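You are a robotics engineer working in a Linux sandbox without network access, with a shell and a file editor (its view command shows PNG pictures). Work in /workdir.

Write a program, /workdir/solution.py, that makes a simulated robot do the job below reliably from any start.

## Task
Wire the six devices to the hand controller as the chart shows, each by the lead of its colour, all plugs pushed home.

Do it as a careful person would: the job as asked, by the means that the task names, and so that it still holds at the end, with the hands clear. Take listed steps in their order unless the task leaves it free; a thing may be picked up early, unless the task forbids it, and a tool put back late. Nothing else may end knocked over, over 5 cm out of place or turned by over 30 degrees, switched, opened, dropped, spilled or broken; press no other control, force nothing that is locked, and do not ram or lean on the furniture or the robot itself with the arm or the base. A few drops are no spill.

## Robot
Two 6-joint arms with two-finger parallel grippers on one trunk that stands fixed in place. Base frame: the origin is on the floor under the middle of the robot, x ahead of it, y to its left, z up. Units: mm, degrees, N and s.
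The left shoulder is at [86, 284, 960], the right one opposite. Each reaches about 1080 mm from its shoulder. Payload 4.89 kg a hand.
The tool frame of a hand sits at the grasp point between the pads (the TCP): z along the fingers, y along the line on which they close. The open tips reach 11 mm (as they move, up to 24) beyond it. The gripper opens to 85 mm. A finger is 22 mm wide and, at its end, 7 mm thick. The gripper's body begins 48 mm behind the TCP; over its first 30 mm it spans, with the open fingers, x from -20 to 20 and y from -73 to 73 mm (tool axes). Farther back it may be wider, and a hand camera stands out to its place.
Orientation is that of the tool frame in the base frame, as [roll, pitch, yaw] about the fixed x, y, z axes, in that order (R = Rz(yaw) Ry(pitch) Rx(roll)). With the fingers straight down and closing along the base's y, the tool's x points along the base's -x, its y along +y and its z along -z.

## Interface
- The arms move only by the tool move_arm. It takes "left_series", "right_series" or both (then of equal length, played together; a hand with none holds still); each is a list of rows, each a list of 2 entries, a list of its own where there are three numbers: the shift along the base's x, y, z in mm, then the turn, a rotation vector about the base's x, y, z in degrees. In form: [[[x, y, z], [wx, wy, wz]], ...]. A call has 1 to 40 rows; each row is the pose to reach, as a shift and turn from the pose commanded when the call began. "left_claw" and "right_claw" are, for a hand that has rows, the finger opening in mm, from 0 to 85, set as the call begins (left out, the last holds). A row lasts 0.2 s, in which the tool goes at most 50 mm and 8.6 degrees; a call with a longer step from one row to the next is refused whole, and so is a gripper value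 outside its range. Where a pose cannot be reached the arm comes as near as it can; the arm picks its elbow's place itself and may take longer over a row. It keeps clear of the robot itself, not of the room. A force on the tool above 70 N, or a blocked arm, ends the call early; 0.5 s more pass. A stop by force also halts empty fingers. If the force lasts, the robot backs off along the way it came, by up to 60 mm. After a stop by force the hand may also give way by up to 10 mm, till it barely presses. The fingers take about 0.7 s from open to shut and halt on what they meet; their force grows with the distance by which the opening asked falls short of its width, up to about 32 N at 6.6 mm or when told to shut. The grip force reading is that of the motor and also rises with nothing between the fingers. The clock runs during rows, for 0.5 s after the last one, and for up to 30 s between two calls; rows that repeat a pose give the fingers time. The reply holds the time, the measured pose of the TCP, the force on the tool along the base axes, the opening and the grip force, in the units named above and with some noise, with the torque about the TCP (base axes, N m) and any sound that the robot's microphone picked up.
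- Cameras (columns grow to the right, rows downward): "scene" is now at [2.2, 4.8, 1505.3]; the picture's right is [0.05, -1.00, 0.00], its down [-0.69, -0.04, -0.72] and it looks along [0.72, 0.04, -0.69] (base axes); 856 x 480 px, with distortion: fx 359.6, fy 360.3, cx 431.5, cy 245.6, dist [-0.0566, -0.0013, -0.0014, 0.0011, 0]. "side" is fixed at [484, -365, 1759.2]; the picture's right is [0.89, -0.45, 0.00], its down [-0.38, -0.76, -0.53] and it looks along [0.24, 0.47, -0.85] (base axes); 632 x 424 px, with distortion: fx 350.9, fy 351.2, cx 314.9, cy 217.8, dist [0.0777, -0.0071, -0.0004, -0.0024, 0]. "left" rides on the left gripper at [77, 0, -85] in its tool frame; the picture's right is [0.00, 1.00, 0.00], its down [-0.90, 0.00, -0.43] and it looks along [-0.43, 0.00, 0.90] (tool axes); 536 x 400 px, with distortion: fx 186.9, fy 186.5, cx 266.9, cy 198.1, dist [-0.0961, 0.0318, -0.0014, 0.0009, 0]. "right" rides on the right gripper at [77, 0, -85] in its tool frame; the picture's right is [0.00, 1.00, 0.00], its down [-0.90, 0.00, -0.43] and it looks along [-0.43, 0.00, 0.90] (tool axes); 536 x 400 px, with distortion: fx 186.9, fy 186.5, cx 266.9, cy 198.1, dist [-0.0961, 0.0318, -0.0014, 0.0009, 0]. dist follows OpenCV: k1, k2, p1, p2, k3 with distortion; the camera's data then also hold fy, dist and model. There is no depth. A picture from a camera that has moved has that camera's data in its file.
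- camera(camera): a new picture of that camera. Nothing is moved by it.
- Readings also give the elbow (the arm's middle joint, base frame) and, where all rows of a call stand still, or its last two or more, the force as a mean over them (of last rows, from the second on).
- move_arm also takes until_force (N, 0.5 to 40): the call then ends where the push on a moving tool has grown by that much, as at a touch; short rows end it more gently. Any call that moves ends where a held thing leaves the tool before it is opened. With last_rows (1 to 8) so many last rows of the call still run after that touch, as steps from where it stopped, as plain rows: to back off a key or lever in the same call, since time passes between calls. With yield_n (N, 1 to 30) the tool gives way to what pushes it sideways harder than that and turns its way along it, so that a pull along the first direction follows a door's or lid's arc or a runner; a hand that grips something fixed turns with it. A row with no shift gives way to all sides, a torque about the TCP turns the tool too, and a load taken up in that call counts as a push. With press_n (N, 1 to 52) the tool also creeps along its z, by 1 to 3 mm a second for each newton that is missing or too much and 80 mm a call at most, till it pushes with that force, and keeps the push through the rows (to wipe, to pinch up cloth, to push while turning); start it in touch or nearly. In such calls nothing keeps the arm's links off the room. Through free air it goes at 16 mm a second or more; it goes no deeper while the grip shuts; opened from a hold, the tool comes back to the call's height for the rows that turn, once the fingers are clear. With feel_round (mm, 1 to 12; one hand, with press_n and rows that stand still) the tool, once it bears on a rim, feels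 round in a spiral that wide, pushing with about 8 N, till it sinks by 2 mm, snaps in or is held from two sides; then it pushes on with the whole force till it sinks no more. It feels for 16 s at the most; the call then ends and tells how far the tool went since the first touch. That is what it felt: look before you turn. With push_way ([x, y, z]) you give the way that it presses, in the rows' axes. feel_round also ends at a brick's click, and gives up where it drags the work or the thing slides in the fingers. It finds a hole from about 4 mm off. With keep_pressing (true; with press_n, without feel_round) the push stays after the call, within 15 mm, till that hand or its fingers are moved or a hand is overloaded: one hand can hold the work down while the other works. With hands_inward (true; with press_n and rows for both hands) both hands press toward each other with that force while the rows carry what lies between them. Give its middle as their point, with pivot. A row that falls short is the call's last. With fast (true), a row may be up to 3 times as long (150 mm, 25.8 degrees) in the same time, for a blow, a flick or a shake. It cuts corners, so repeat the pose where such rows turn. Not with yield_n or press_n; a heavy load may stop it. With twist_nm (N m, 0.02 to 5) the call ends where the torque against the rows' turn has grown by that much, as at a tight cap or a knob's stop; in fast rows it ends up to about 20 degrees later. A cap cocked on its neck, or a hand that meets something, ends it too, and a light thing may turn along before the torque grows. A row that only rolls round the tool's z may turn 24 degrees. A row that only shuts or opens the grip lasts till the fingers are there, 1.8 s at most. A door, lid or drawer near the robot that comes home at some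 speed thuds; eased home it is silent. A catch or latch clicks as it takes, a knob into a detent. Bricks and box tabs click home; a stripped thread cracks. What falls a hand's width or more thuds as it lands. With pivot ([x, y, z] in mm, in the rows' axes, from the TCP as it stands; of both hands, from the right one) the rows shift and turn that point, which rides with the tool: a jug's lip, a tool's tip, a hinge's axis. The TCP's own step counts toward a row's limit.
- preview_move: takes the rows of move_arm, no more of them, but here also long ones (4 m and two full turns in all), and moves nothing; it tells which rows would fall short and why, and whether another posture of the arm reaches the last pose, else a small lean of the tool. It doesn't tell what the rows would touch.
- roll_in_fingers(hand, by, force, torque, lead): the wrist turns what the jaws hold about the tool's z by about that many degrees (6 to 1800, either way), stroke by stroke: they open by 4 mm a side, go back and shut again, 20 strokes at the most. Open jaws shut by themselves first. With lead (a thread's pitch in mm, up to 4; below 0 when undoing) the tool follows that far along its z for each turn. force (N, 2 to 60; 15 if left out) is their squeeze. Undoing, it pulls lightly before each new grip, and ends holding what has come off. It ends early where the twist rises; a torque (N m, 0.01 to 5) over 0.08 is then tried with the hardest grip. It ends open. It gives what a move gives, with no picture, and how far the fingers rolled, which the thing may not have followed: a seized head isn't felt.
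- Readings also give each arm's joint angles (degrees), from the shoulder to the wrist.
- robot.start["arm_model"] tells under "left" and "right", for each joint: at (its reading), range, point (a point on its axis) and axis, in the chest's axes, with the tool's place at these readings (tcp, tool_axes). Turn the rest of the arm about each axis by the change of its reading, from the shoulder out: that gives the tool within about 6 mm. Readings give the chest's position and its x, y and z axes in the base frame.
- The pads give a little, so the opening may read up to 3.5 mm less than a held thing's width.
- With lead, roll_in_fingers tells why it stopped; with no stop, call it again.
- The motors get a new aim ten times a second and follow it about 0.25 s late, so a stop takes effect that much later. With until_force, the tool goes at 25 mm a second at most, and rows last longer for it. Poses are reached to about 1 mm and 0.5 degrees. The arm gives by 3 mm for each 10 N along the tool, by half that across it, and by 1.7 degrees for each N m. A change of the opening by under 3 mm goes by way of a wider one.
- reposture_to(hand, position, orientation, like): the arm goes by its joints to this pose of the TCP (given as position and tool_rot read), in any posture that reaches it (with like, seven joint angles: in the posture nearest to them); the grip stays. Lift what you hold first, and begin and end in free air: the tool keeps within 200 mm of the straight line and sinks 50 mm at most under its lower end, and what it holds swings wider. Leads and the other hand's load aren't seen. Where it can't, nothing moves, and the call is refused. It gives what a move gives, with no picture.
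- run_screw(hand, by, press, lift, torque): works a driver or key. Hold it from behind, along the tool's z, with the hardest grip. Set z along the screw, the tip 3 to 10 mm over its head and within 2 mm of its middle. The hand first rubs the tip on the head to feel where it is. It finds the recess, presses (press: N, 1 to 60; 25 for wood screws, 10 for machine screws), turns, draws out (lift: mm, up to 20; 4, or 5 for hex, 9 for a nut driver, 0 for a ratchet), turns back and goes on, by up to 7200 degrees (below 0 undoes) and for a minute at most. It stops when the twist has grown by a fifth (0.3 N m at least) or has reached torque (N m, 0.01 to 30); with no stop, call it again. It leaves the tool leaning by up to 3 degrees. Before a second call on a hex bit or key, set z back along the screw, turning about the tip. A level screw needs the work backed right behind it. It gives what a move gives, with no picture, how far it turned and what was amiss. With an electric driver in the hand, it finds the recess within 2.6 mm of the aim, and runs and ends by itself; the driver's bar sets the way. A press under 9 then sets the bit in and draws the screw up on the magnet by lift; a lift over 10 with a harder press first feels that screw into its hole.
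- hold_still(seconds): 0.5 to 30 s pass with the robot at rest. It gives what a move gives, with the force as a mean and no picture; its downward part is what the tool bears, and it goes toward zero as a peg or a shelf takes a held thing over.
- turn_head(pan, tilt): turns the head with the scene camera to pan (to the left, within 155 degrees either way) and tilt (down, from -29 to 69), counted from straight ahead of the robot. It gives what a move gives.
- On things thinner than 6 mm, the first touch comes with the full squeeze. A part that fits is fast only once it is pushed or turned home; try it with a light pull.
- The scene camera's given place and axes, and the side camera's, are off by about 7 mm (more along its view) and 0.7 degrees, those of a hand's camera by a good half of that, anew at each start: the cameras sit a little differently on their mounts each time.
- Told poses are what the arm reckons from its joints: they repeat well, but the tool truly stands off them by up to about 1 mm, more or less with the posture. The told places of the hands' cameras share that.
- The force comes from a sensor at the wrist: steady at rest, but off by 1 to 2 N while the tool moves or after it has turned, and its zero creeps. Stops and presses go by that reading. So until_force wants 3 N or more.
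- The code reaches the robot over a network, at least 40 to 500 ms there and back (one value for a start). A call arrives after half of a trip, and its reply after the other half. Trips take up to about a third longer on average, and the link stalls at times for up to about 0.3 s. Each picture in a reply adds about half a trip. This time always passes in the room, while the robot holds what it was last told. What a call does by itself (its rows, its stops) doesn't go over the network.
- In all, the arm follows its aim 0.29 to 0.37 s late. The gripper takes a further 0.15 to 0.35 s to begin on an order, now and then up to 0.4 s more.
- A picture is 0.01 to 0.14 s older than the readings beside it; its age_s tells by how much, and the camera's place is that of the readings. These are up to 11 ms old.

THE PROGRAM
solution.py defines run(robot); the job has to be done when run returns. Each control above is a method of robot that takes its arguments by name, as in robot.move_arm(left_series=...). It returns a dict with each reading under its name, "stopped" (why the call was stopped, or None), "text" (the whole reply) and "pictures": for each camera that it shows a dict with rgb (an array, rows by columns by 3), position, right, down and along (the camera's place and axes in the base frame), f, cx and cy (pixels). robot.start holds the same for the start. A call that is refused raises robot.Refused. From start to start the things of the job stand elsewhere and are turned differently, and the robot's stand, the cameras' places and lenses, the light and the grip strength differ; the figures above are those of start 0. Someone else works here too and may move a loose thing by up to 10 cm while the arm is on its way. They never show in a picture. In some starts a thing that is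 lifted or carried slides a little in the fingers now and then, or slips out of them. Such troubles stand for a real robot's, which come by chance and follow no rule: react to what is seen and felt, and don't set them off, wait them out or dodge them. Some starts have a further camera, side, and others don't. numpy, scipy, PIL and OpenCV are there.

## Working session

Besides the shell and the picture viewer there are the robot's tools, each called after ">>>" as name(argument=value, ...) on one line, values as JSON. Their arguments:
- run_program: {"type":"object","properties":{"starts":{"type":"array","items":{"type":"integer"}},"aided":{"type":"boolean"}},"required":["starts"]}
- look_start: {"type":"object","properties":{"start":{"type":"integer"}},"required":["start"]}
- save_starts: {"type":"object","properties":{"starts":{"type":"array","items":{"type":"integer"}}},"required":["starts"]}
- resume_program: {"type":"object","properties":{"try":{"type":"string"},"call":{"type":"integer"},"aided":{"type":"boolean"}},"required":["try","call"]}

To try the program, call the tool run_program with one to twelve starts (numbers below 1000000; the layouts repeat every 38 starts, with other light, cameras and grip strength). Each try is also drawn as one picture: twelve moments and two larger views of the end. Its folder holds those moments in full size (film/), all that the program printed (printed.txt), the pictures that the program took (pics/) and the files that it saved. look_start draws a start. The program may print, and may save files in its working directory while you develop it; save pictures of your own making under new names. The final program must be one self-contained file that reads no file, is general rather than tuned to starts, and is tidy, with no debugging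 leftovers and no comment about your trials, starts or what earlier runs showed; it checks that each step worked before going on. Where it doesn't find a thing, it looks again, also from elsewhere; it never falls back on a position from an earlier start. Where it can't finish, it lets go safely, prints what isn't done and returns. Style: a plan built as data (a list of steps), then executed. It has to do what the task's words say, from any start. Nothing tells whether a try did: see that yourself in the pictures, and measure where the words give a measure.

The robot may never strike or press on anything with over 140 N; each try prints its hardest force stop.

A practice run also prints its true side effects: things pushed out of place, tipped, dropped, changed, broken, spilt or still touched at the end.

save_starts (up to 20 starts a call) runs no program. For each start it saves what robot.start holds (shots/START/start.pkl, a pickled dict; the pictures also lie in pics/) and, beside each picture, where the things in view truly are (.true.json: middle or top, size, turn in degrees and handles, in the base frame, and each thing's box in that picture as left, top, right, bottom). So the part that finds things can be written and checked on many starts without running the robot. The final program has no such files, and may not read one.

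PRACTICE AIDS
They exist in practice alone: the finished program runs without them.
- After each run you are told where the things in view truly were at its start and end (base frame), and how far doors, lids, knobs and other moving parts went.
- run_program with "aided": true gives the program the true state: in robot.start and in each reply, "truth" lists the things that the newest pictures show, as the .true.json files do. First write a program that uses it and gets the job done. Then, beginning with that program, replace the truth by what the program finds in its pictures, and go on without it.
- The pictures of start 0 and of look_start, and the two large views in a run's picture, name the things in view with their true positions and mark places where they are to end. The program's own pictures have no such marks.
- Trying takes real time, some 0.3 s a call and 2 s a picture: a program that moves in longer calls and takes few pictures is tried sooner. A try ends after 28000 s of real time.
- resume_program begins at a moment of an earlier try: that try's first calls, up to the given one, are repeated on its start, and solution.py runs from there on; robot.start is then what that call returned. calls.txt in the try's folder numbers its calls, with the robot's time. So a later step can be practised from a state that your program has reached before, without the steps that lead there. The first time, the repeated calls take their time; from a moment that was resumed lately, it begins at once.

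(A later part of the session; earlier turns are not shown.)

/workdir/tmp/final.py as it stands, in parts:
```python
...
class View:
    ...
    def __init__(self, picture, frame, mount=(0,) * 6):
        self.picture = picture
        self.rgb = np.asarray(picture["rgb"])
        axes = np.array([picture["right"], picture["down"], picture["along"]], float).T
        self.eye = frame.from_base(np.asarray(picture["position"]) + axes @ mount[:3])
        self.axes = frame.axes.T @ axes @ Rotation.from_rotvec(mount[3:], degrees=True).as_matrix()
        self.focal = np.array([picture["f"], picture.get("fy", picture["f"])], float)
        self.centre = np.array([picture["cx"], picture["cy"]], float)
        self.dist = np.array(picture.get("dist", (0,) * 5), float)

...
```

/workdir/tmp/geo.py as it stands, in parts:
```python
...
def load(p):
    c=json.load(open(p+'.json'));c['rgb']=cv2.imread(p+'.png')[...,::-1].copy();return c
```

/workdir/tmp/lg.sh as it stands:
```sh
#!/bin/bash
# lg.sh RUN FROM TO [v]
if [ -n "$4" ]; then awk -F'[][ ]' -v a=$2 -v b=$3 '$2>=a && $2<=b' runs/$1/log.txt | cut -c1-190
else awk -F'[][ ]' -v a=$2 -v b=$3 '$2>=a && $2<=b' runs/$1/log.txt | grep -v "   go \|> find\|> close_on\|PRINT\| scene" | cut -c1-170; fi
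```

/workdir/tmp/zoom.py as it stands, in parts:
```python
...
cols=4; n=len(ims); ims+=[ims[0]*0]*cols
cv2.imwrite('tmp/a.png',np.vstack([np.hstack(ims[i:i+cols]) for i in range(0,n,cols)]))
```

```bash
cd /workdir && cat > tmp/red.py <<'EOF'
"""red.py GLOB: the two red plugs (and neighbours) in each try's last top views, enlarged"""
import sys,glob,json,cv2,numpy as np
rows=[]
for run in sorted(glob.glob('runs/'+sys.argv[1])):
    fs=sorted(glob.glob(run+'/pics/*_right.png'),key=lambda f:int(f.split('/')[-1].split('_')[0]))[-2:]
    fs=sorted(fs,key=lambda f:json.load(open(f[:-4]+'.json'))['position'][1])
    a=cv2.imread(fs[0])[115:215,200:345]; b=cv2.imread(fs[1])[95:195,215:360]
    im=cv2.resize(np.hstack([a,b]),None,fx=1.85,fy=1.85,interpolation=cv2.INTER_CUBIC)
    im=np.clip(im*(150/np.median(im)),0,255).astype(np.uint8)
    cv2.putText(im,run[5:],(5,15),0,.5,(0,0,0),2); rows.append(im)
n=len(rows); rows+=[rows[0]*0]*3
cv2.imwrite('tmp/a.png',np.vstack([np.hstack(rows[i:i+3]) for i in range(0,n,3)]))
EOF
python tmp/red.py '033_*'
```

```text
(no output)
```

View /workdir/tmp/a.png

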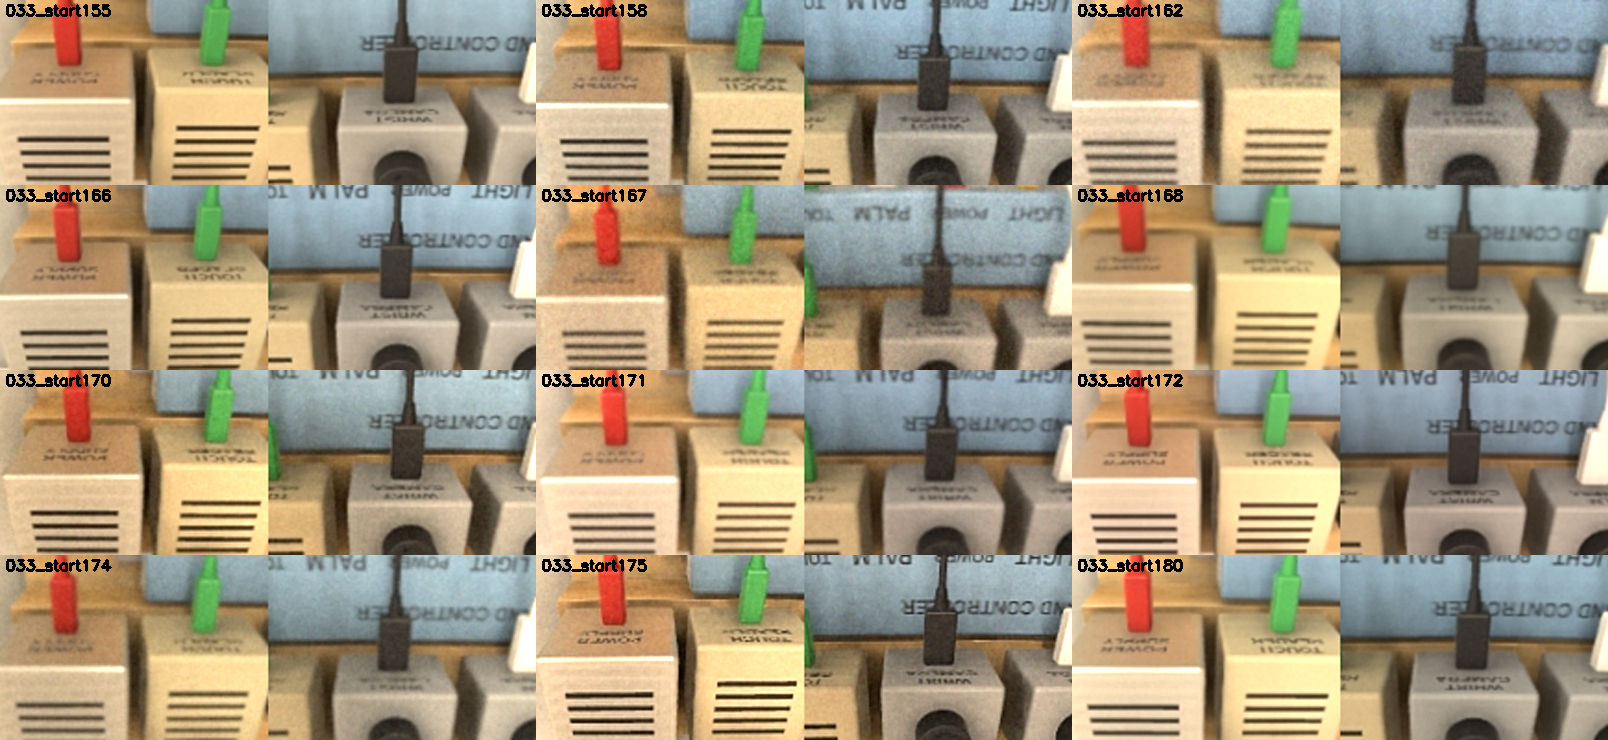

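```bash
cd /workdir && sed -i 's/\[115:215,200:345\]/[95:195,200:345]/; s/\[95:195,215:360\]/[35:135,215:360]/' tmp/red.py && python tmp/red.py '033_*'
```

```text
(no output)
```

View /workdir/tmp/a.png

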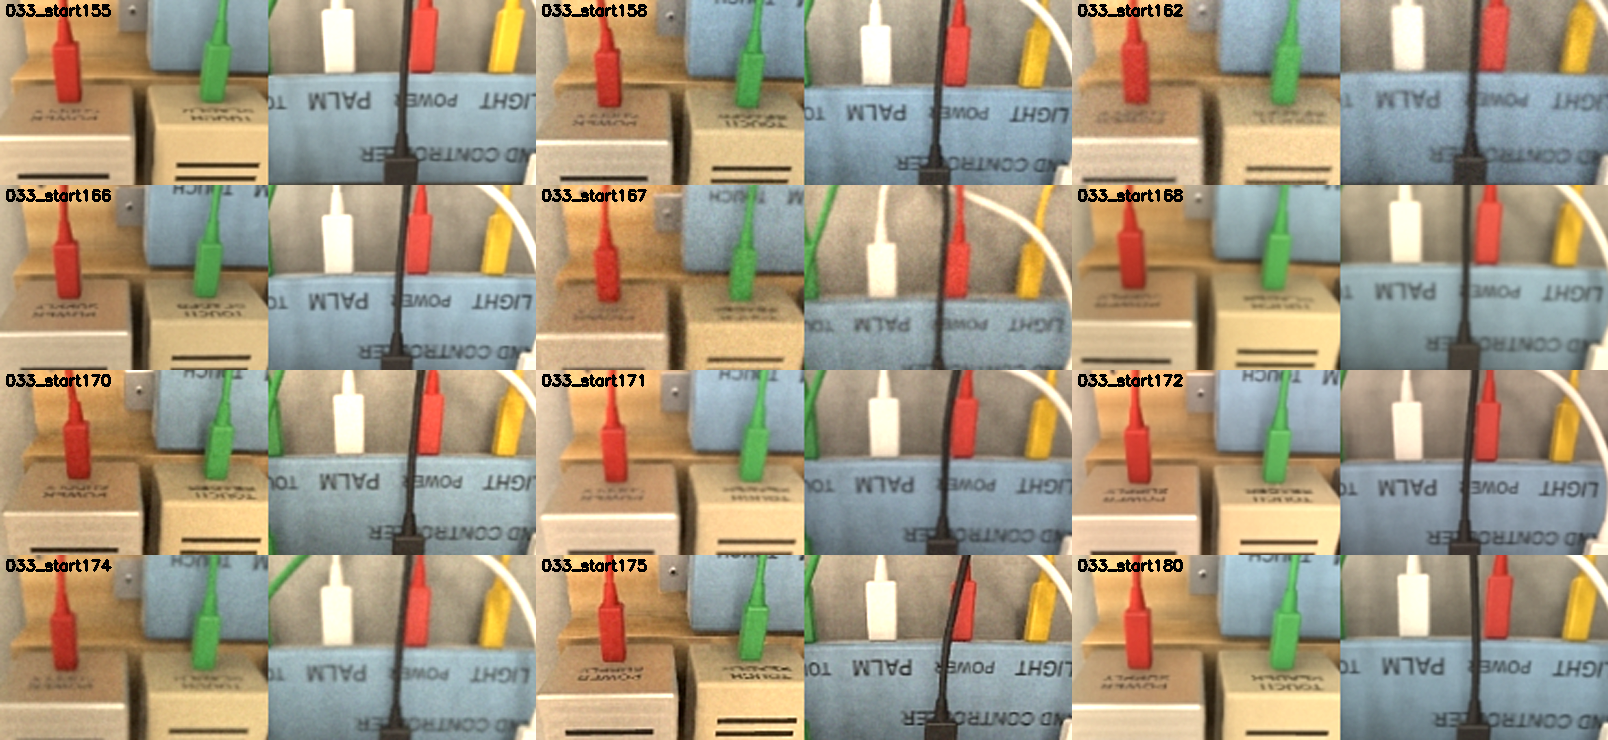

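>>> run_program(starts=[211,214,215,216,217,219,220,221,222,223,224,226], aided=false)

```text
start 211: the program ran to its end; ended at 902 s after 378 calls; force stops 0; side effects: none; picture: runs/034_start211/film.png
truly, at the start (base frame, mm): yellow lead middle [874.0, -423.0, 742.0]; yellow plug middle [956.0, -381.0, 746.0], turned -123.0 degrees; yellow plug middle [984.0, -440.0, 746.0], turned -123.0 degrees; blue lead middle [724.0, 113.0, 743.0]; blue plug middle [806.0, 148.0, 747.0], turned -54.0 degrees; blue plug middle [831.0, 208.0, 747.0], turned -54.0 degrees; white lead middle [683.0, 328.0, 742.0]; white plug middle [771.0, 340.0, 745.0], turned -70.0 degrees; white plug middle [810.0, 391.0, 745.0], turned -70.0 degrees; black lead middle [735.0, -352.0, 742.0]; black plug middle [824.0, -350.0, 745.0], turned -102.0 degrees; black plug middle [870.0, -394.0, 745.0], turned -102.0 degrees; green lead middle [883.0, 317.0, 742.0]; green plug middle [969.0, 289.0, 746.0], turned -96.0 degrees; green plug middle [1027.0, 317.0, 746.0], turned -96.0 degrees; red lead middle [725.0, -555.0, 742.0]
truly, at the end (base frame, mm): yellow lead middle [811.0, -23.0, 792.0]; yellow plug middle [891.0, 90.0, 825.0], turned -90.0 degrees; yellow plug middle [827.0, -77.0, 772.0], turned -90.0 degrees; blue lead middle [752.0, 30.0, 771.0]; blue plug middle [826.0, 14.0, 771.0], turned -90.0 degrees; blue plug middle [891.0, 14.0, 825.0], turned -90.0 degrees; white lead middle [781.0, -73.0, 780.0]; white plug middle [888.0, -63.0, 825.0], turned -90.0 degrees; white plug middle [824.0, -170.0, 772.0], turned -90.0 degrees; black lead middle [762.0, -112.0, 776.0]; black plug middle [888.0, -138.0, 826.0], turned -90.0 degrees;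 black plug middle [824.0, -31.0, 772.0], turned -90.0 degrees; green lead middle [759.0, -184.0, 769.0]; green plug middle [827.0, -215.0, 772.0], turned -90.0 degrees; green plug middle [891.0, -214.0, 825.0], turned -90.0 degrees; red lead middle [756.0, -216.0, 772.0]
the black lead to WRIST CAMERA: the grip on the black plug reads 20.1 mm
All twelve plugs are home.
clock 902.0 calls 378

start 214: the program ran to its end; ended at 849 s after 352 calls; force stops 0; side effects: none; picture: runs/034_start214/film.png
truly, at the start (base frame, mm): yellow lead middle [865.0, -337.0, 742.0]; yellow plug middle [953.0, -316.0, 746.0], turned -89.0 degrees; yellow plug middle [1008.0, -349.0, 746.0], turned -89.0 degrees; blue lead middle [812.0, 271.0, 743.0]; blue plug middle [902.0, 266.0, 747.0], turned -81.0 degrees; blue plug middle [951.0, 309.0, 747.0], turned -81.0 degrees; white lead middle [709.0, 501.0, 742.0]; white plug middle [781.0, 451.0, 745.0], turned -112.0 degrees; white plug middle [845.0, 461.0, 745.0], turned -112.0 degrees; black lead middle [714.0, -274.0, 742.0]; black plug middle [798.0, -244.0, 745.0], turned -83.0 degrees; black plug middle [856.0, -272.0, 745.0], turned -83.0 degrees; green lead middle [691.0, 436.0, 742.0]; green plug middle [753.0, 370.0, 746.0], turned -124.0 degrees; green plug middle [818.0, 367.0, 746.0], turned -124.0 degrees; red lead middle [812.0, -414.0, 742.0]
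truly, at the end (base frame, mm): yellow lead middle [766.0, 114.0, 779.0]; yellow plug middle [827.0, 23.0, 772.0], turned -90.0 degrees; yellow plug middle [891.0, 190.0, 825.0], turned -90.0 degrees; blue lead middle [768.0, 134.0, 771.0]; blue plug middle [891.0, 114.0, 825.0], turned -90.0 degrees; blue plug middle [827.0, 115.0, 772.0], turned -90.0 degrees; white lead middle [772.0, -17.0, 774.0]; white plug middle [888.0, 38.0, 825.0], turned -90.0 degrees; white plug middle [824.0, -69.0, 772.0], turned -90.0 degrees; black lead middle [751.0, 3.0, 774.0]; black plug middle [824.0, 69.0, 772.0], turned -90.0 degrees; black plug middle [888.0, -38.0, 825.0], turned -90.0 degrees; green lead middle [754.0, -94.0, 771.0]; green plug middle [826.0, -115.0, 772.0], turned -90.0 degrees; green plug middle [891.0, -114.0, 825.0], turned -90.0 degrees; red lead middle [757.0, -112.0, 776.0]
All twelve plugs are home.
clock 848.8 calls 352

start 215: the program ran to its end; ended at 857 s after 337 calls; force stops 0; side effects: none; picture: runs/034_start215/film.png
truly, at the start (base frame, mm): yellow lead middle [810.0, -431.0, 745.0]; yellow plug middle [900.0, -418.0, 746.0], turned -93.0 degrees; yellow plug middle [951.0, -454.0, 746.0], turned -90.0 degrees; blue lead middle [797.0, 232.0, 743.0]; blue plug middle [887.0, 227.0, 747.0], turned -81.0 degrees; blue plug middle [936.0, 269.0, 747.0], turned -81.0 degrees; white lead middle [666.0, 423.0, 742.0]; white plug middle [754.0, 416.0, 745.0], turned -82.0 degrees; white plug middle [804.0, 457.0, 745.0], turned -82.0 degrees; black lead middle [813.0, -404.0, 743.0]; black plug middle [885.0, -358.0, 745.0], turned -78.0 degrees; black plug middle [954.0, -374.0, 745.0], turned -71.0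 degrees; green lead middle [763.0, 300.0, 742.0]; green plug middle [852.0, 316.0, 746.0], turned -67.0 degrees; green plug middle [889.0, 369.0, 746.0], turned -67.0 degrees; red lead middle [803.0, -501.0, 742.0]
truly, at the end (base frame, mm): yellow lead middle [716.0, 64.0, 779.0]; yellow plug middle [777.0, -27.0, 772.0], turned -90.0 degrees; yellow plug middle [841.0, 140.0, 825.0], turned -90.0 degrees; blue lead middle [719.0, 87.0, 770.0]; blue plug middle [841.0, 63.0, 825.0], turned -90.0 degrees; blue plug middle [777.0, 64.0, 772.0], turned -90.0 degrees; white lead middle [721.0, -71.0, 771.0]; white plug middle [838.0, -13.0, 825.0], turned -90.0 degrees; white plug middle [774.0, -119.0, 771.0], turned -91.0 degrees; black lead middle [701.0, -47.0, 774.0]; black plug middle [774.0, 19.0, 771.0], turned -90.0 degrees; black plug middle [838.0, -88.0, 825.0], turned -90.0 degrees; green lead middle [705.0, -137.0, 773.0]; green plug middle [775.0, -165.0, 772.0], turned -90.0 degrees; green plug middle [841.0, -164.0, 825.0], turned -90.0 degrees; red lead middle [706.0, -167.0, 772.0]
All twelve plugs are home.
clock 856.2 calls 337

start 216: the program ran to its end; ended at 827 s after 345 calls; force stops 0; side effects: none; picture: runs/034_start216/film.png
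truly, at the start (base frame, mm): yellow lead middle [831.0, -491.0, 742.0]; yellow plug middle [918.0, -467.0, 746.0], turned -87.0 degrees; yellow plug middle [974.0, -498.0, 746.0], turned -87.0 degrees; blue lead middle [735.0, 233.0, 744.0]; blue plug middle [816.0, 195.0, 747.0], turned -104.0 degrees; blue plug middle [874.0, 205.0, 747.0], turned -106.0 degrees; white lead middle [771.0, 408.0, 742.0]; white plug middle [837.0, 349.0, 745.0], turned -118.0 degrees; white plug middle [901.0, 353.0, 745.0], turned -118.0 degrees; black lead middle [743.0, -406.0, 742.0]; black plug middle [820.0, -364.0, 745.0], turned -74.0 degrees; black plug middle [882.0, -382.0, 745.0], turned -74.0 degrees; green lead middle [835.0, 263.0, 742.0]; green plug middle [925.0, 257.0, 746.0], turned -81.0 degrees; green plug middle [975.0, 300.0, 746.0], turned -80.0 degrees; red lead middle [708.0, -606.0, 742.0]
truly, at the end (base frame, mm): yellow lead middle [719.0, 13.0, 776.0]; yellow plug middle [777.0, -77.0, 772.0], turned -90.0 degrees; yellow plug middle [841.0, 90.0, 825.0], turned -90.0 degrees; blue lead middle [704.0, 35.0, 772.0]; blue plug middle [776.0, 14.0, 772.0], turned -90.0 degrees; blue plug middle [841.0, 13.0, 825.0], turned -90.0 degrees; white lead middle [722.0, -116.0, 774.0]; white plug middle [838.0, -63.0, 825.0], turned -90.0 degrees; white plug middle [774.0, -170.0, 772.0], turned -90.0 degrees; black lead middle [701.0, -97.0, 773.0]; black plug middle [774.0, -32.0, 772.0], turned -90.0 degrees; black plug middle [838.0, -138.0, 825.0], turned -90.0 degrees; green lead middle [706.0, -186.0, 773.0]; green plug middle [777.0, -215.0, 772.0], turned -90.0 degrees; green plug middle [841.0, -214.0, 825.0], turned -90.0 degrees; red lead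 middle [706.0, -218.0, 773.0]
the yellow lead to RING LIGHT: something is between the fingers and the yellow plug
the yellow lead to RING LIGHT: the right hand was stopped: stopped in row 3 (right hand): the held thing left the tool; the commanded pose is now the measured one
All twelve plugs are home.
clock 826.4 calls 345

start 217: the program ran to its end; ended at 834 s after 331 calls; force stops 0; side effects: none; picture: runs/034_start217/film.png
truly, at the start (base frame, mm): yellow lead middle [835.0, -449.0, 742.0]; yellow plug middle [931.0, -436.0, 746.0], turned -122.0 degrees; yellow plug middle [959.0, -494.0, 746.0], turned -122.0 degrees; blue lead middle [732.0, 161.0, 743.0]; blue plug middle [820.0, 144.0, 747.0], turned -88.0 degrees; blue plug middle [875.0, 180.0, 747.0], turned -88.0 degrees; white lead middle [850.0, 367.0, 742.0]; white plug middle [911.0, 304.0, 745.0], turned -123.0 degrees; white plug middle [976.0, 302.0, 745.0], turned -123.0 degrees; black lead middle [630.0, -437.0, 742.0]; black plug middle [709.0, -398.0, 745.0], turned -77.0 degrees; black plug middle [770.0, -419.0, 745.0], turned -77.0 degrees; green lead middle [692.0, 270.0, 742.0]; green plug middle [771.0, 225.0, 746.0], turned -107.0 degrees; green plug middle [834.0, 242.0, 746.0], turned -107.0 degrees; red lead middle [663.0, -628.0, 742.0]
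truly, at the end (base frame, mm): yellow lead middle [744.0, -69.0, 787.0]; yellow plug middle [841.0, 40.0, 825.0], turned -90.0 degrees; yellow plug middle [777.0, -127.0, 772.0], turned -90.0 degrees; blue lead middle [706.0, -12.0, 769.0]; blue plug middle [776.0, -35.0, 772.0], turned -90.0 degrees; blue plug middle [840.0, -37.0, 825.0], turned -90.0 degrees; white lead middle [725.0, -132.0, 785.0]; white plug middle [838.0, -112.0, 825.0], turned -90.0 degrees; white plug middle [774.0, -219.0, 772.0], turned -90.0 degrees; black lead middle [701.0, -141.0, 777.0]; black plug middle [774.0, -81.0, 772.0], turned -90.0 degrees; black plug middle [838.0, -188.0, 826.0], turned -90.0 degrees; green lead middle [709.0, -234.0, 770.0]; green plug middle [777.0, -265.0, 772.0], turned -90.0 degrees; green plug middle [841.0, -264.0, 825.0], turned -90.0 degrees; red lead middle [706.0, -265.0, 775.0]
All twelve plugs are home.
clock 834.0 calls 331

start 219: the program ran to its end; ended at 890 s after 343 calls; force stops 0; side effects: none; picture: runs/034_start219/film.png
truly, at the start (base frame, mm): yellow lead middle [865.0, -392.0, 742.0]; yellow plug middle [950.0, -363.0, 746.0], turned -84.0 degrees; yellow plug middle [1009.0, -391.0, 746.0], turned -84.0 degrees; blue lead middle [818.0, 336.0, 742.0]; blue plug middle [907.0, 329.0, 747.0], turned -85.0 degrees; blue plug middle [959.0, 368.0, 747.0], turned -85.0 degrees; white lead middle [764.0, 483.0, 742.0]; white plug middle [848.0, 455.0, 745.0], turned -96.0 degrees; white plug middle [906.0, 483.0, 745.0], turned -96.0 degrees; black lead middle [738.0, -242.0, 742.0]; black plug middle [826.0, -248.0, 745.0], turned -107.0 degrees; black plug middle [869.0, -297.0, 745.0],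 turned -107.0 degrees; green lead middle [667.0, 362.0, 741.0]; green plug middle [757.0, 355.0, 746.0], turned -82.0 degrees; green plug middle [806.0, 397.0, 746.0], turned -82.0 degrees; red lead middle [680.0, -472.0, 742.0]
truly, at the end (base frame, mm): yellow lead middle [769.0, 113.0, 777.0]; yellow plug middle [827.0, 23.0, 772.0], turned -90.0 degrees; yellow plug middle [891.0, 190.0, 825.0], turned -90.0 degrees; blue lead middle [753.0, 134.0, 772.0]; blue plug middle [827.0, 115.0, 772.0], turned -90.0 degrees; blue plug middle [891.0, 114.0, 825.0], turned -90.0 degrees; white lead middle [782.0, 23.0, 784.0]; white plug middle [889.0, 37.0, 825.0], turned -90.0 degrees; white plug middle [824.0, -69.0, 772.0], turned -90.0 degrees; black lead middle [774.0, -22.0, 776.0]; black plug middle [888.0, -38.0, 826.0], turned -90.0 degrees; black plug middle [825.0, 69.0, 772.0], turned -90.0 degrees; green lead middle [759.0, -99.0, 769.0]; green plug middle [827.0, -115.0, 772.0], turned -90.0 degrees; green plug middle [891.0, -114.0, 825.0], turned -90.0 degrees; red lead middle [756.0, -109.0, 775.0]
All twelve plugs are home.
clock 889.5 calls 343

start 220: the program ran to its end; ended at 829 s after 332 calls; force stops 0; side effects: none; picture: runs/034_start220/film.png
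truly, at the start (base frame, mm): yellow lead middle [767.0, -355.0, 742.0]; yellow plug middle [857.0, -363.0, 746.0], turned -107.0 degrees; yellow plug middle [900.0, -411.0, 746.0], turned -107.0 degrees; blue lead middle [777.0, 323.0, 743.0]; blue plug middle [866.0, 308.0, 747.0], turned -87.0 degrees; blue plug middle [919.0, 345.0, 747.0], turned -87.0 degrees; white lead middle [821.0, 493.0, 742.0]; white plug middle [901.0, 455.0, 745.0], turned -102.0 degrees; white plug middle [962.0, 476.0, 745.0], turned -102.0 degrees; black lead middle [829.0, -278.0, 742.0]; black plug middle [917.0, -279.0, 745.0], turned -104.0 degrees; black plug middle [962.0, -325.0, 745.0], turned -104.0 degrees; green lead middle [773.0, 419.0, 742.0]; green plug middle [859.0, 390.0, 746.0], turned -97.0 degrees; green plug middle [918.0, 417.0, 746.0], turned -97.0 degrees; red lead middle [728.0, -436.0, 742.0]
truly, at the end (base frame, mm): yellow lead middle [717.0, 114.0, 778.0]; yellow plug middle [777.0, 23.0, 772.0], turned -90.0 degrees; yellow plug middle [841.0, 190.0, 825.0], turned -90.0 degrees; blue lead middle [704.0, 138.0, 773.0]; blue plug middle [777.0, 114.0, 772.0], turned -90.0 degrees; blue plug middle [841.0, 113.0, 825.0], turned -90.0 degrees; white lead middle [730.0, 18.0, 784.0]; white plug middle [838.0, 37.0, 825.0], turned -90.0 degrees; white plug middle [774.0, -69.0, 772.0], turned -90.0 degrees; black lead middle [724.0, -20.0, 778.0]; black plug middle [838.0, -38.0, 827.0], turned -90.0 degrees; black plug middle [774.0, 68.0, 772.0], turned -90.0 degrees; green lead middle [709.0, -98.0, 770.0]; green plug middle [777.0, -115.0, 772.0], turned -90.0 degrees; green plug middle [841.0, -114.0, 825.0], turned -90.0 degrees; red lead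 middle [705.0, -109.0, 777.0]
All twelve plugs are home.
clock 828.5 calls 332

start 221: the program ran to its end; ended at 819 s after 347 calls; force stops 0; side effects: none; picture: runs/034_start221/film.png
truly, at the start (base frame, mm): yellow lead middle [601.0, -298.0, 740.0]; yellow plug middle [690.0, -279.0, 746.0], turned -91.0 degrees; yellow plug middle [744.0, -312.0, 746.0], turned -89.0 degrees; blue lead middle [689.0, 158.0, 743.0]; blue plug middle [773.0, 190.0, 747.0], turned -57.0 degrees; blue plug middle [800.0, 248.0, 747.0], turned -57.0 degrees; white lead middle [750.0, 381.0, 742.0]; white plug middle [837.0, 399.0, 745.0], turned -65.0 degrees; white plug middle [872.0, 453.0, 745.0], turned -65.0 degrees; black lead middle [763.0, -345.0, 742.0]; black plug middle [848.0, -320.0, 745.0], turned -85.0 degrees; black plug middle [904.0, -352.0, 745.0], turned -88.0 degrees; green lead middle [841.0, 214.0, 748.0]; green plug middle [933.0, 227.0, 746.0], turned -54.0 degrees; green plug middle [958.0, 287.0, 746.0], turned -54.0 degrees; red lead middle [823.0, -497.0, 742.0]
truly, at the end (base frame, mm): yellow lead middle [708.0, 71.0, 784.0]; yellow plug middle [777.0, -27.0, 772.0], turned -90.0 degrees; yellow plug middle [841.0, 140.0, 825.0], turned 90.0 degrees; blue lead middle [722.0, 91.0, 770.0]; blue plug middle [840.0, 64.0, 826.0], turned -90.0 degrees; blue plug middle [777.0, 64.0, 772.0], turned -90.0 degrees; white lead middle [723.0, -53.0, 775.0]; white plug middle [838.0, -13.0, 824.0], turned -90.0 degrees; white plug middle [774.0, -119.0, 772.0], turned -90.0 degrees; black lead middle [701.0, -44.0, 775.0]; black plug middle [774.0, 19.0, 772.0], turned -90.0 degrees; black plug middle [838.0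, -88.0, 826.0], turned -90.0 degrees; green lead middle [729.0, -131.0, 765.0]; green plug middle [841.0, -164.0, 825.0], turned -90.0 degrees; green plug middle [777.0, -165.0, 772.0], turned -90.0 degrees; red lead middle [707.0, -166.0, 773.0]
the white lead to PALM: the left hand was stopped: stopped in row 12 (left hand): the held thing left the tool; the commanded pose is now the measured one
All twelve plugs are home.
clock 818.8 calls 347

start 222: the program ran to its end; ended at 808 s after 336 calls; force stops 0; side effects: none; picture: runs/034_start222/film.png
truly, at the start (base frame, mm): yellow lead middle [843.0, -386.0, 742.0]; yellow plug middle [930.0, -363.0, 746.0], turned -88.0 degrees; yellow plug middle [986.0, -395.0, 746.0], turned -88.0 degrees; blue lead middle [664.0, 353.0, 741.0]; blue plug middle [738.0, 301.0, 747.0], turned -113.0 degrees; blue plug middle [801.0, 311.0, 747.0], turned -113.0 degrees; white lead middle [775.0, 541.0, 742.0]; white plug middle [843.0, 484.0, 745.0], turned -117.0 degrees; white plug middle [907.0, 489.0, 745.0], turned -117.0 degrees; black lead middle [717.0, -278.0, 742.0]; black plug middle [805.0, -272.0, 745.0], turned -99.0 degrees; black plug middle [854.0, -314.0, 745.0], turned -99.0 degrees; green lead middle [808.0, 425.0, 742.0]; green plug middle [893.0, 395.0, 746.0], turned -97.0 degrees; green plug middle [952.0, 423.0, 746.0], turned -97.0 degrees; red lead middle [792.0, -444.0, 742.0]
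truly, at the end (base frame, mm): yellow lead middle [769.0, 113.0, 776.0]; yellow plug middle [827.0, 23.0, 772.0], turned -90.0 degrees; yellow plug middle [891.0, 190.0, 825.0], turned -90.0 degrees; blue lead middle [754.0, 136.0, 772.0]; blue plug middle [827.0, 115.0, 772.0], turned -90.0 degrees; blue plug middle [891.0, 114.0, 825.0], turned -90.0 degrees; white lead middle [772.0, -15.0, 775.0]; white plug middle [889.0, 38.0, 825.0], turned -90.0 degrees; white plug middle [824.0, -69.0, 772.0], turned -90.0 degrees; black lead middle [751.0, 4.0, 773.0]; black plug middle [825.0, 69.0, 772.0], turned -90.0 degrees; black plug middle [888.0, -38.0, 824.0], turned -90.0 degrees; green lead middle [756.0, -87.0, 773.0]; green plug middle [827.0, -115.0, 772.0], turned -90.0 degrees; green plug middle [891.0, -114.0, 825.0], turned -90.0 degrees; red lead middle [756.0, -118.0, 772.0]
All twelve plugs are home.
clock 807.9 calls 336

start 223: the program ran to its end; ended at 875 s after 355 calls; force stops 0; side effects: none; picture: runs/034_start223/film.png
truly, at the start (base frame, mm): yellow lead middle [766.0, -467.0, 742.0]; yellow plug middle [853.0, -428.0, 746.0], turned -76.0 degrees; yellow plug middle [905.0, -447.0, 746.0], turned -78.0 degrees; blue lead middle [600.0, 230.0, 740.0]; blue plug middle [689.0, 216.0, 747.0], turned -86.0 degrees; blue plug middle [741.0, 254.0, 747.0], turned -86.0 degrees; white lead middle [631.0, 457.0, 742.0]; white plug middle [701.0, 403.0, 745.0], turned -115.0 degrees; white plug middle [765.0, 411.0, 745.0], turned -115.0 degrees; black lead middle [751.0, -394.0, 742.0]; black plug middle [832.0, -360.0, 745.0], turned -80.0 degrees; black plug middle [893.0, -384.0, 745.0], turned -80.0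 degrees; green lead middle [697.0, 372.0, 742.0]; green plug middle [786.0, 354.0, 746.0], turned -89.0 degrees; green plug middle [840.0, 389.0, 746.0], turned -89.0 degrees; red lead middle [826.0, -505.0, 744.0]
truly, at the end (base frame, mm): yellow lead middle [722.0, 65.0, 777.0]; yellow plug middle [777.0, -27.0, 772.0], turned -90.0 degrees; yellow plug middle [841.0, 140.0, 824.0], turned -90.0 degrees; blue lead middle [704.0, 88.0, 773.0]; blue plug middle [776.0, 65.0, 773.0], turned -91.0 degrees; blue plug middle [840.0, 64.0, 825.0], turned -90.0 degrees; white lead middle [722.0, -66.0, 775.0]; white plug middle [838.0, -13.0, 825.0], turned -90.0 degrees; white plug middle [774.0, -119.0, 772.0], turned -90.0 degrees; black lead middle [701.0, -47.0, 774.0]; black plug middle [774.0, 18.0, 772.0], turned -90.0 degrees; black plug middle [838.0, -88.0, 825.0], turned -90.0 degrees; green lead middle [704.0, -140.0, 773.0]; green plug middle [777.0, -165.0, 772.0], turned -90.0 degrees; green plug middle [841.0, -164.0, 825.0], turned -90.0 degrees; red lead middle [707.0, -169.0, 773.0]
the red lead to POWER SUPPLY: something is between the fingers and the red plug
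All twelve plugs are home.
clock 874.7 calls 355

start 224: the program ran to its end; ended at 921 s after 373 calls; force stops 0; side effects: none; picture: runs/034_start224/film.png
truly, at the start (base frame, mm): yellow lead middle [679.0, -317.0, 742.0]; yellow plug middle [767.0, -298.0, 746.0], turned -91.0 degrees; yellow plug middle [822.0, -333.0, 746.0], turned -91.0 degrees; blue lead middle [680.0, 382.0, 743.0]; blue plug middle [757.0, 336.0, 747.0], turned -108.0 degrees; blue plug middle [820.0, 351.0, 747.0], turned -108.0 degrees; white lead middle [768.0, 506.0, 744.0]; white plug middle [857.0, 505.0, 746.0], turned -75.0 degrees; white plug middle [902.0, 552.0, 745.0], turned -81.0 degrees; black lead middle [631.0, -195.0, 742.0]; black plug middle [719.0, -195.0, 745.0], turned -103.0 degrees; black plug middle [765.0, -240.0, 745.0], turned -103.0 degrees; green lead middle [786.0, 482.0, 744.0]; green plug middle [851.0, 422.0, 746.0], turned -120.0 degrees; green plug middle [918.0, 423.0, 746.0], turned -115.0 degrees; red lead middle [682.0, -387.0, 742.0]
truly, at the end (base frame, mm): yellow lead middle [731.0, 183.0, 787.0]; yellow plug middle [841.0, 240.0, 824.0], turned -169.0 degrees; yellow plug middle [777.0, 73.0, 772.0], turned 90.0 degrees; blue lead middle [707.0, 189.0, 768.0]; blue plug middle [776.0, 164.0, 771.0], turned -90.0 degrees; blue plug middle [841.0, 164.0, 825.0], turned -90.0 degrees; white lead middle [722.0, 36.0, 775.0]; white plug middle [839.0, 87.0, 825.0], turned -90.0 degrees; white plug middle [774.0, -19.0, 772.0], turned -90.0 degrees; black lead middle [701.0, 54.0, 773.0]; black plug middle [775.0, 119.0, 772.0], turned -90.0 degrees; black plug middle [838.0, 12.0, 825.0], turned -90.0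 degrees; green lead middle [706.0, -36.0, 774.0]; green plug middle [777.0, -65.0, 772.0], turned -90.0 degrees; green plug middle [841.0, -64.0, 825.0], turned -90.0 degrees; red lead middle [707.0, -67.0, 772.0]
LIGHT: the plug did not go home in LIGHT
All twelve plugs are home.
clock 920.7 calls 373

start 226: the program ran to its end; ended at 952 s after 360 calls; force stops 0; side effects: none; picture: runs/034_start226/film.png
truly, at the start (base frame, mm): yellow lead middle [835.0, -402.0, 742.0]; yellow plug middle [924.0, -387.0, 746.0], turned -93.0 degrees; yellow plug middle [977.0, -425.0, 746.0], turned -93.0 degrees; blue lead middle [888.0, 352.0, 743.0]; blue plug middle [970.0, 314.0, 747.0], turned -103.0 degrees; blue plug middle [1031.0, 335.0, 747.0], turned -103.0 degrees; white lead middle [771.0, 438.0, 742.0]; white plug middle [858.0, 426.0, 745.0], turned -85.0 degrees; white plug middle [910.0, 465.0, 745.0], turned -85.0 degrees; black lead middle [678.0, -325.0, 742.0]; black plug middle [751.0, -275.0, 745.0], turned -68.0 degrees; black plug middle [814.0, -286.0, 745.0], turned -68.0 degrees; green lead middle [833.0, 398.0, 743.0]; green plug middle [920.0, 377.0, 746.0], turned -95.0 degrees; green plug middle [978.0, 407.0, 746.0], turned -95.0 degrees; red lead middle [790.0, -467.0, 742.0]
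truly, at the end (base frame, mm): yellow lead middle [766.0, 114.0, 779.0]; yellow plug middle [827.0, 23.0, 772.0], turned -90.0 degrees; yellow plug middle [891.0, 190.0, 825.0], turned -90.0 degrees; blue lead middle [754.0, 138.0, 774.0]; blue plug middle [827.0, 115.0, 772.0], turned -90.0 degrees; blue plug middle [890.0, 114.0, 826.0], turned -90.0 degrees; white lead middle [770.0, -21.0, 776.0]; white plug middle [888.0, 38.0, 825.0], turned -90.0 degrees; white plug middle [824.0, -69.0, 772.0], turned -90.0 degrees; black lead middle [751.0, 6.0, 771.0]; black plug middle [824.0, 69.0, 772.0], turned -90.0 degrees; black plug middle [888.0, -38.0, 823.0], turned -90.0 degrees; green lead middle [752.0, -102.0, 772.0]; green plug middle [827.0, -115.0, 772.0], turned -90.0 degrees; green plug middle [891.0, -114.0, 825.0], turned -90.0 degrees; red lead middle [755.0, -116.0, 777.0]
All twelve plugs are home.
clock 951.1 calls 360
```

```bash
cd /workdir && grep " gap " runs/034_start215/log.txt | tail -24 | cut -c1-60 | paste - - -; grep -n "heard" runs/034_start215/log.txt | cut -c1-170; tmp/lg.sh 034_start215 44 75 v | cut -c1-170
```

```text
[327 836]    gap FORCE -0.75	[327 836]    gap FORCE SENSOR -0.25	[327 836]    gap RING LIGHT 1.25
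[327 836]    gap WRIST -0.5	[329 839]    gap FORCE -0.5	[329 839]    gap FORCE SENSOR 0.5
[329 839]    gap LIGHT -0.5	[329 839]    gap PALM CAMERA 0.75	[329 839]    gap POWER -0.0
[329 839]    gap WRIST -0.25	[329 839]    gap WRIST CAMERA 0.25	[332 848]    gap LIGHT -0.5
[332 848]    gap PALM 0.75	[332 848]    gap PALM CAMERA 0.5	[332 848]    gap POWER -0.25
[332 848]    gap TOUCH 1.75	[332 848]    gap TOUCH READER 0.75	[332 848]    gap WRIST CAMERA 0.25
[334 850]    gap PALM 0.5	[334 850]    gap POWER SUPPLY 0.75	[334 850]    gap TOUCH 1.0
[334 850]    gap TOUCH READER 0.5		
46:[072 161]    go l <[-18.4, -114.8, 27.3] y-0 l26> F [-17.0, 4.4, 3.0] w 12.0 {'press_n': 17.0}  heard: snap
67:[091 205]    go l <[47.2, -113.8, 84.9] y0 l20> F [-2.0, 0.5, 0.0] w 12.0 {'until_force': 17.0} the force on the tool ch heard: snap
89:[114 277]    go l <[-16.6, 114.9, 31.4] y0 l20> F [-0.4, 0.5, -0.8] w 16.0 {'until_force': 17.0} the force on the tool ch heard: snap
110:[133 322]    go l <[47.7, 113.7, 82.8] y0 l20> F [-1.7, 0.5, 0.5] w 16.0 {'until_force': 17.0} the force on the tool ch heard: snap
132:[157 398]    go r <[-16.3, 23.3, 31.1] y-0 l19> F [-0.3, 0.4, -0.1] w 12.0 {'until_force': 17.0} the force on the tool ch heard: snap
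153:[176 443]    go r <[47.4, 190.6, 85.4] y-0 l19> F [0.1, 0.6, -1.6] w 12.0 {'until_force': 17.0} the force on the tool ch heard: snap
175:[200 518]    go r <[-16.1, -22.8, 30.8] y0 l20> F [0.1, 0.9, -0.1] w 12.9 {'until_force': 17.0} the force on the tool ch heard: snap
196:[219 562]    go r <[47.8, -189.6, 84.7] y-0 l20> F [-1.5, 0.5, -0.6] w 12.9 {'until_force': 17.0} the force on the tool ch heard: snap
220:[246 639]    go r <[-16.6, 69.3, 31.5] y0 l20> F [-1.7, 0.3, -0.1] w 16.8 {'until_force': 17.0} the force on the tool ch heard: snap
242:[270 715]    go l <[47.9, 38.3, 85.5] y-0 l20> F [-1.1, 0.2, 1.1] w 16.8 {'until_force': 17.0} the force on the tool ch heard: snap
263:[289 760]    go l <[-16.1, -68.8, 31.3] y-0 l19> F [-1.6, 0.4, -1.4] w 17.1 {'until_force': 17.0} the force on the tool ch heard: snap
284:[309 808]    go r <[47.1, -37.6, 85.3] y0 l20> F [-2.0, 1.0, 1.7] w 16.8 {'until_force': 17.0} the force on the tool ch heard: snap
[046 76]    pic right <[-40.1, -300.1, 175.0] y0 l5> w 85.1
[048 80]    pic right <[110.0, -399.8, 174.8] y0 l15> w 85.1
[050 84]    pic right <[-40.1, -479.9, 174.9] y-0 l5> w 85.1
[050 84] == fill TOUCH 0
[050 84] > find  green
[053 93]    pic left <[93.8, 391.1, 174.6] y0 l15> w 85.1
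[053 93] < find [<green [60.0, 364.9, 6.0] y22 s0.87>, <green [97.4, 417.6, 6.0] y22 s0.90>]
[053 93] > examine <left l20 c1.5> <green [60.0, 364.9, 6.0] y22 s0.87>
[054 96]    go l <[59.0, 364.2, 65.3] y22 l20> F [0.1, 0.9, 0.8] w 25.5 {'claw': 26} 
[055 96]    pic left <[59.0, 364.2, 65.3] y22 l20> w 25.5
[055 96] < examine [<green [59.2, 365.3, 6.0] y23 s1.06>, ]
[055 96] > close_on <left l20 c1.5> <green [59.2, 365.3, 6.0] y23 s1.06>
[057 101]    go l <[57.8, 364.8, 5.6] y23 l20> F [-0.5, -0.2, -0.4] w 25.5 {'until_force': 7} 
[058 103]    go l <[57.8, 364.8, 5.6] y23 l20> F [-0.6, -0.1, -0.1] w 14.8 {'claw': 14.5} 
[059 105]    go l <[57.8, 364.8, 5.7] y23 l20> F [-0.7, -0.1, 0.3] w 12.0 {'claw': 0} 
[059 105] < close_on <left l20 c1.9>
[059 105] > hoist <left l20 c1.9> <green [-15.0, -115.0, 32.0] y0 s0.00> [-85.0, 160.0, 0.0]
[065 141] > insert <left l20 c1.9> TOUCH 0
[068 150]    go l <[-36.8, -114.8, 32.1] y0 l20> F [1.2, -1.0, -0.2] w 12.0 {} 
[069 152]    go l <[-30.7, -115.5, 31.9] y0 l20> F [-2.4, 0.1, 0.4] w 12.0 {'until_force': 17.0} the force on the tool ch
[070 158]    go l <[-19.5, -114.7, 31.5] y0 l15> F [2.7, -1.4, -2.0] w 12.0 {'feel_round': 5, 'press_n': 17.0} it sank and bears again,
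[071 160]    go l <[-18.8, -114.7, 28.2] y0 l22> F [-16.3, 4.5, 1.2] w 12.0 {'press_n': 17.0} 
[072 161]    go l <[-18.4, -114.8, 27.3] y-0 l26> F [-17.0, 4.4, 3.0] w 12.0 {'press_n': 17.0}  heard: snap
[073 163]    go l <[-18.4, -114.8, 27.3] y-0 l26> F [-17.1, 4.6, 2.6] w 12.0 {} 
[074 164]    go l <[-18.4, -114.8, 27.1] y-0 l26> F [-11.0, 2.6, 2.2] w 12.0 {} 
[075 166]    go l <[-18.4, -114.8, 27.3] y-0 l26> F [-3.3, 0.6, 1.8] w 12.0 {'until_force': 12} the force on the tool ch
[075 166] < is_fast True
```

```bash
cd /workdir && for r in 034_start216 034_start221 034_start224 034_start211; do echo "=== $r"; n=$(grep "!!" runs/$r/log.txt | head -1 | awk -F'[][ ]' '{print $2+0}'); tmp/lg.sh $r $((n-16)) $((n+40)) | grep -v "   pic\|   true" | cut -c1-150; done
```

```text
=== 034_start216
[159 380] < is_fast True
[161 383] == fill RING LIGHT 0
[164 387] < find [<yellow [-60.4, -301.2, 6.0] y-130 s0.90>]
[164 387] > examine <right l20 c1.5> <yellow [-60.4, -301.2, 6.0] y-130 s0.90>
[167 395] < examine [<yellow [-59.7, -300.1, 6.0] y-133 s1.05>, ]
[170 401] !! close_on something is between the fingers and the yellow plug
[171 401] > let_go 
[171 401] == fill RING LIGHT 1
[172 403] !! find the right hand was stopped: stopped in row 3 (right hand): the held thing left the tool; the commanded pose is now the measured one
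[173 403] > let_go 
[173 403] == fill RING LIGHT 2
[177 411] < find [<yellow [-57.2, -297.2, 6.0] y-80 s0.83>]
[177 411] > examine <right l20 c1.5> <yellow [-57.2, -297.2, 6.0] y-80 s0.83>
[179 417] < examine [<yellow [-55.8, -301.1, 6.0] y-79 s1.07>, ]
[183 425] < close_on <right l20 c2.0>
[183 425] > insert <right l20 c2.0> RING LIGHT 0
[191 448] < is_fast True
[194 451] == fill POWER 0
[197 457] < find [<red [-20.3, -441.7, 6.5] y33 s0.92>, <red [44.1, -440.0, 6.5] y33 s0.90>]
[197 457] > examine <right l20 c1.5> <red [-20.3, -441.7, 6.5] y33 s0.92>
[199 460] < examine [<red [-21.0, -441.6, 6.5] y33 s1.08>, ]
[203 468] < close_on <right l20 c1.5>
[203 468] > hoist <right l20 c1.5> <red [-15.0, -23.0, 32.0] y0 s0.00> [-85.0, -298.0, 0.0]
[208 502] > insert <right l20 c1.5> POWER 0
=== 034_start221
[271 674] < is_fast True
[273 676] == fill PALM 0
[276 680] < find [<white [-97.6, 289.0, 5.5] y75 s0.91>]
[276 680] > examine <left l20 c1.5> <white [-97.6, 289.0, 5.5] y75 s0.91>
[278 685] < examine [<white [-97.4, 289.1, 5.5] y74 s1.05>, ]
[282 693] < close_on <left l20 c1.8>
[282 693] > insert <left l20 c1.8> PALM 0
[283 698] !! insert the left hand was stopped: stopped in row 12 (left hand): the held thing left the tool; the commanded pose is now the measured one
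[284 698] > let_go 
[284 698] == fill PALM 1
[287 703] < find [<white [-87.2, 285.9, 5.5] y71 s0.89>]
[287 703] > examine <left l20 c1.5> <white [-87.2, 285.9, 5.5] y71 s0.89>
[289 708] < examine [<white [-87.4, 285.8, 5.5] y70 s1.05>, ]
[293 716] < close_on <left l20 c1.2>
[293 716] > insert <left l20 c1.2> PALM 0
[301 737] < is_fast True
[304 740] == fill WRIST CAMERA 0
[308 748] < find [<black [-89.9, -210.6, 5.5] y-64 s0.90>]
[308 748] > examine <right l20 c1.5> <black [-89.9, -210.6, 5.5] y-64 s0.90>
[310 753] < examine [<black [-90.2, -209.9, 5.5] y-64 s1.01>, ]
[314 761] < close_on <right l20 c2.0>
[314 761] > insert <right l20 c2.0> WRIST CAMERA 0
[322 781] < is_fast True
=== 034_start224
[151 350] > insert <right l20 c1.3> LIGHT 0
[162 377] > draw_out <right l20 c1.3> LIGHT
[163 380] !! insert the plug did not go home in LIGHT
[163 380] > put_down  <right l20 c1.3> LIGHT
[163 380] < best_spot <yellow [160.0, -320.0, 6.0] y0 s0.00>
[164 381] > hoist <right l20 c1.3> <yellow [160.0, -320.0, 6.0] y0 s0.00> [-75.0, -320.0, 0.0]
[169 414] > lay <right l20 c1.3> <yellow [160.0, -320.0, 6.0] y0 s0.00>
[174 422] == fill LIGHT 1
[179 428] < find [<yellow [-108.5, -317.9, 6.0] y139 s0.94>, <yellow [161.6, -315.4, 6.0] y68 s0.89>]
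[179 428] > examine <right l20 c1.5> <yellow [-108.5, -317.9, 6.0] y139 s0.94>
[182 436] < examine [<yellow [-109.2, -318.7, 6.0] y140 s1.09>, ]
[186 444] < close_on <right l20 c1.7>
[186 444] > hoist <right l20 c1.7> <yellow [-15.0, 23.0, 32.0] y0 s0.00> [-100.0, -252.0, 0.0]
[191 478] > insert <right l20 c1.7> LIGHT 0
[198 494] < is_fast True
[201 497] == fill RING LIGHT 0
=== 034_start211
[312 776] < tip_over True
[313 776] == fill WRIST CAMERA 1
[316 782] < find [<black [-149.6, -253.9, 5.5] y-103 s0.92>]
[316 782] > examine <right l20 c1.5> <black [-149.6, -253.9, 5.5] y-103 s0.92>
[318 787] < examine [<black [-149.7, -253.6, 5.5] y-103 s1.04>, ]
[322 796] !! close_on the grip on the black plug reads 20.1 mm
[323 796] > let_go 
[324 798] == fill WRIST CAMERA 2
[327 804] < find [<black [-146.9, -253.7, 5.5] y-101 s0.89>]
[327 804] > drag  <black [-146.9, -253.7, 5.5] y-101 s0.89> WRIST CAMERA
[329 806] < best_spot <black [-131.9, -313.7, 5.5] y-101 s0.89>
[335 822] == fill WRIST CAMERA 3
[338 827] < find [<black [-128.7, -290.8, 5.5] y-92 s0.87>]
[338 827] > examine <right l20 c1.5> <black [-128.7, -290.8, 5.5] y-92 s0.87>
[340 833] < examine [<black [-128.1, -289.2, 5.5] y-92 s1.02>, ]
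[344 841] < close_on <right l20 c1.3>
[344 841] > insert <right l20 c1.3> WRIST CAMERA 0
[352 862] < is_fast True
```

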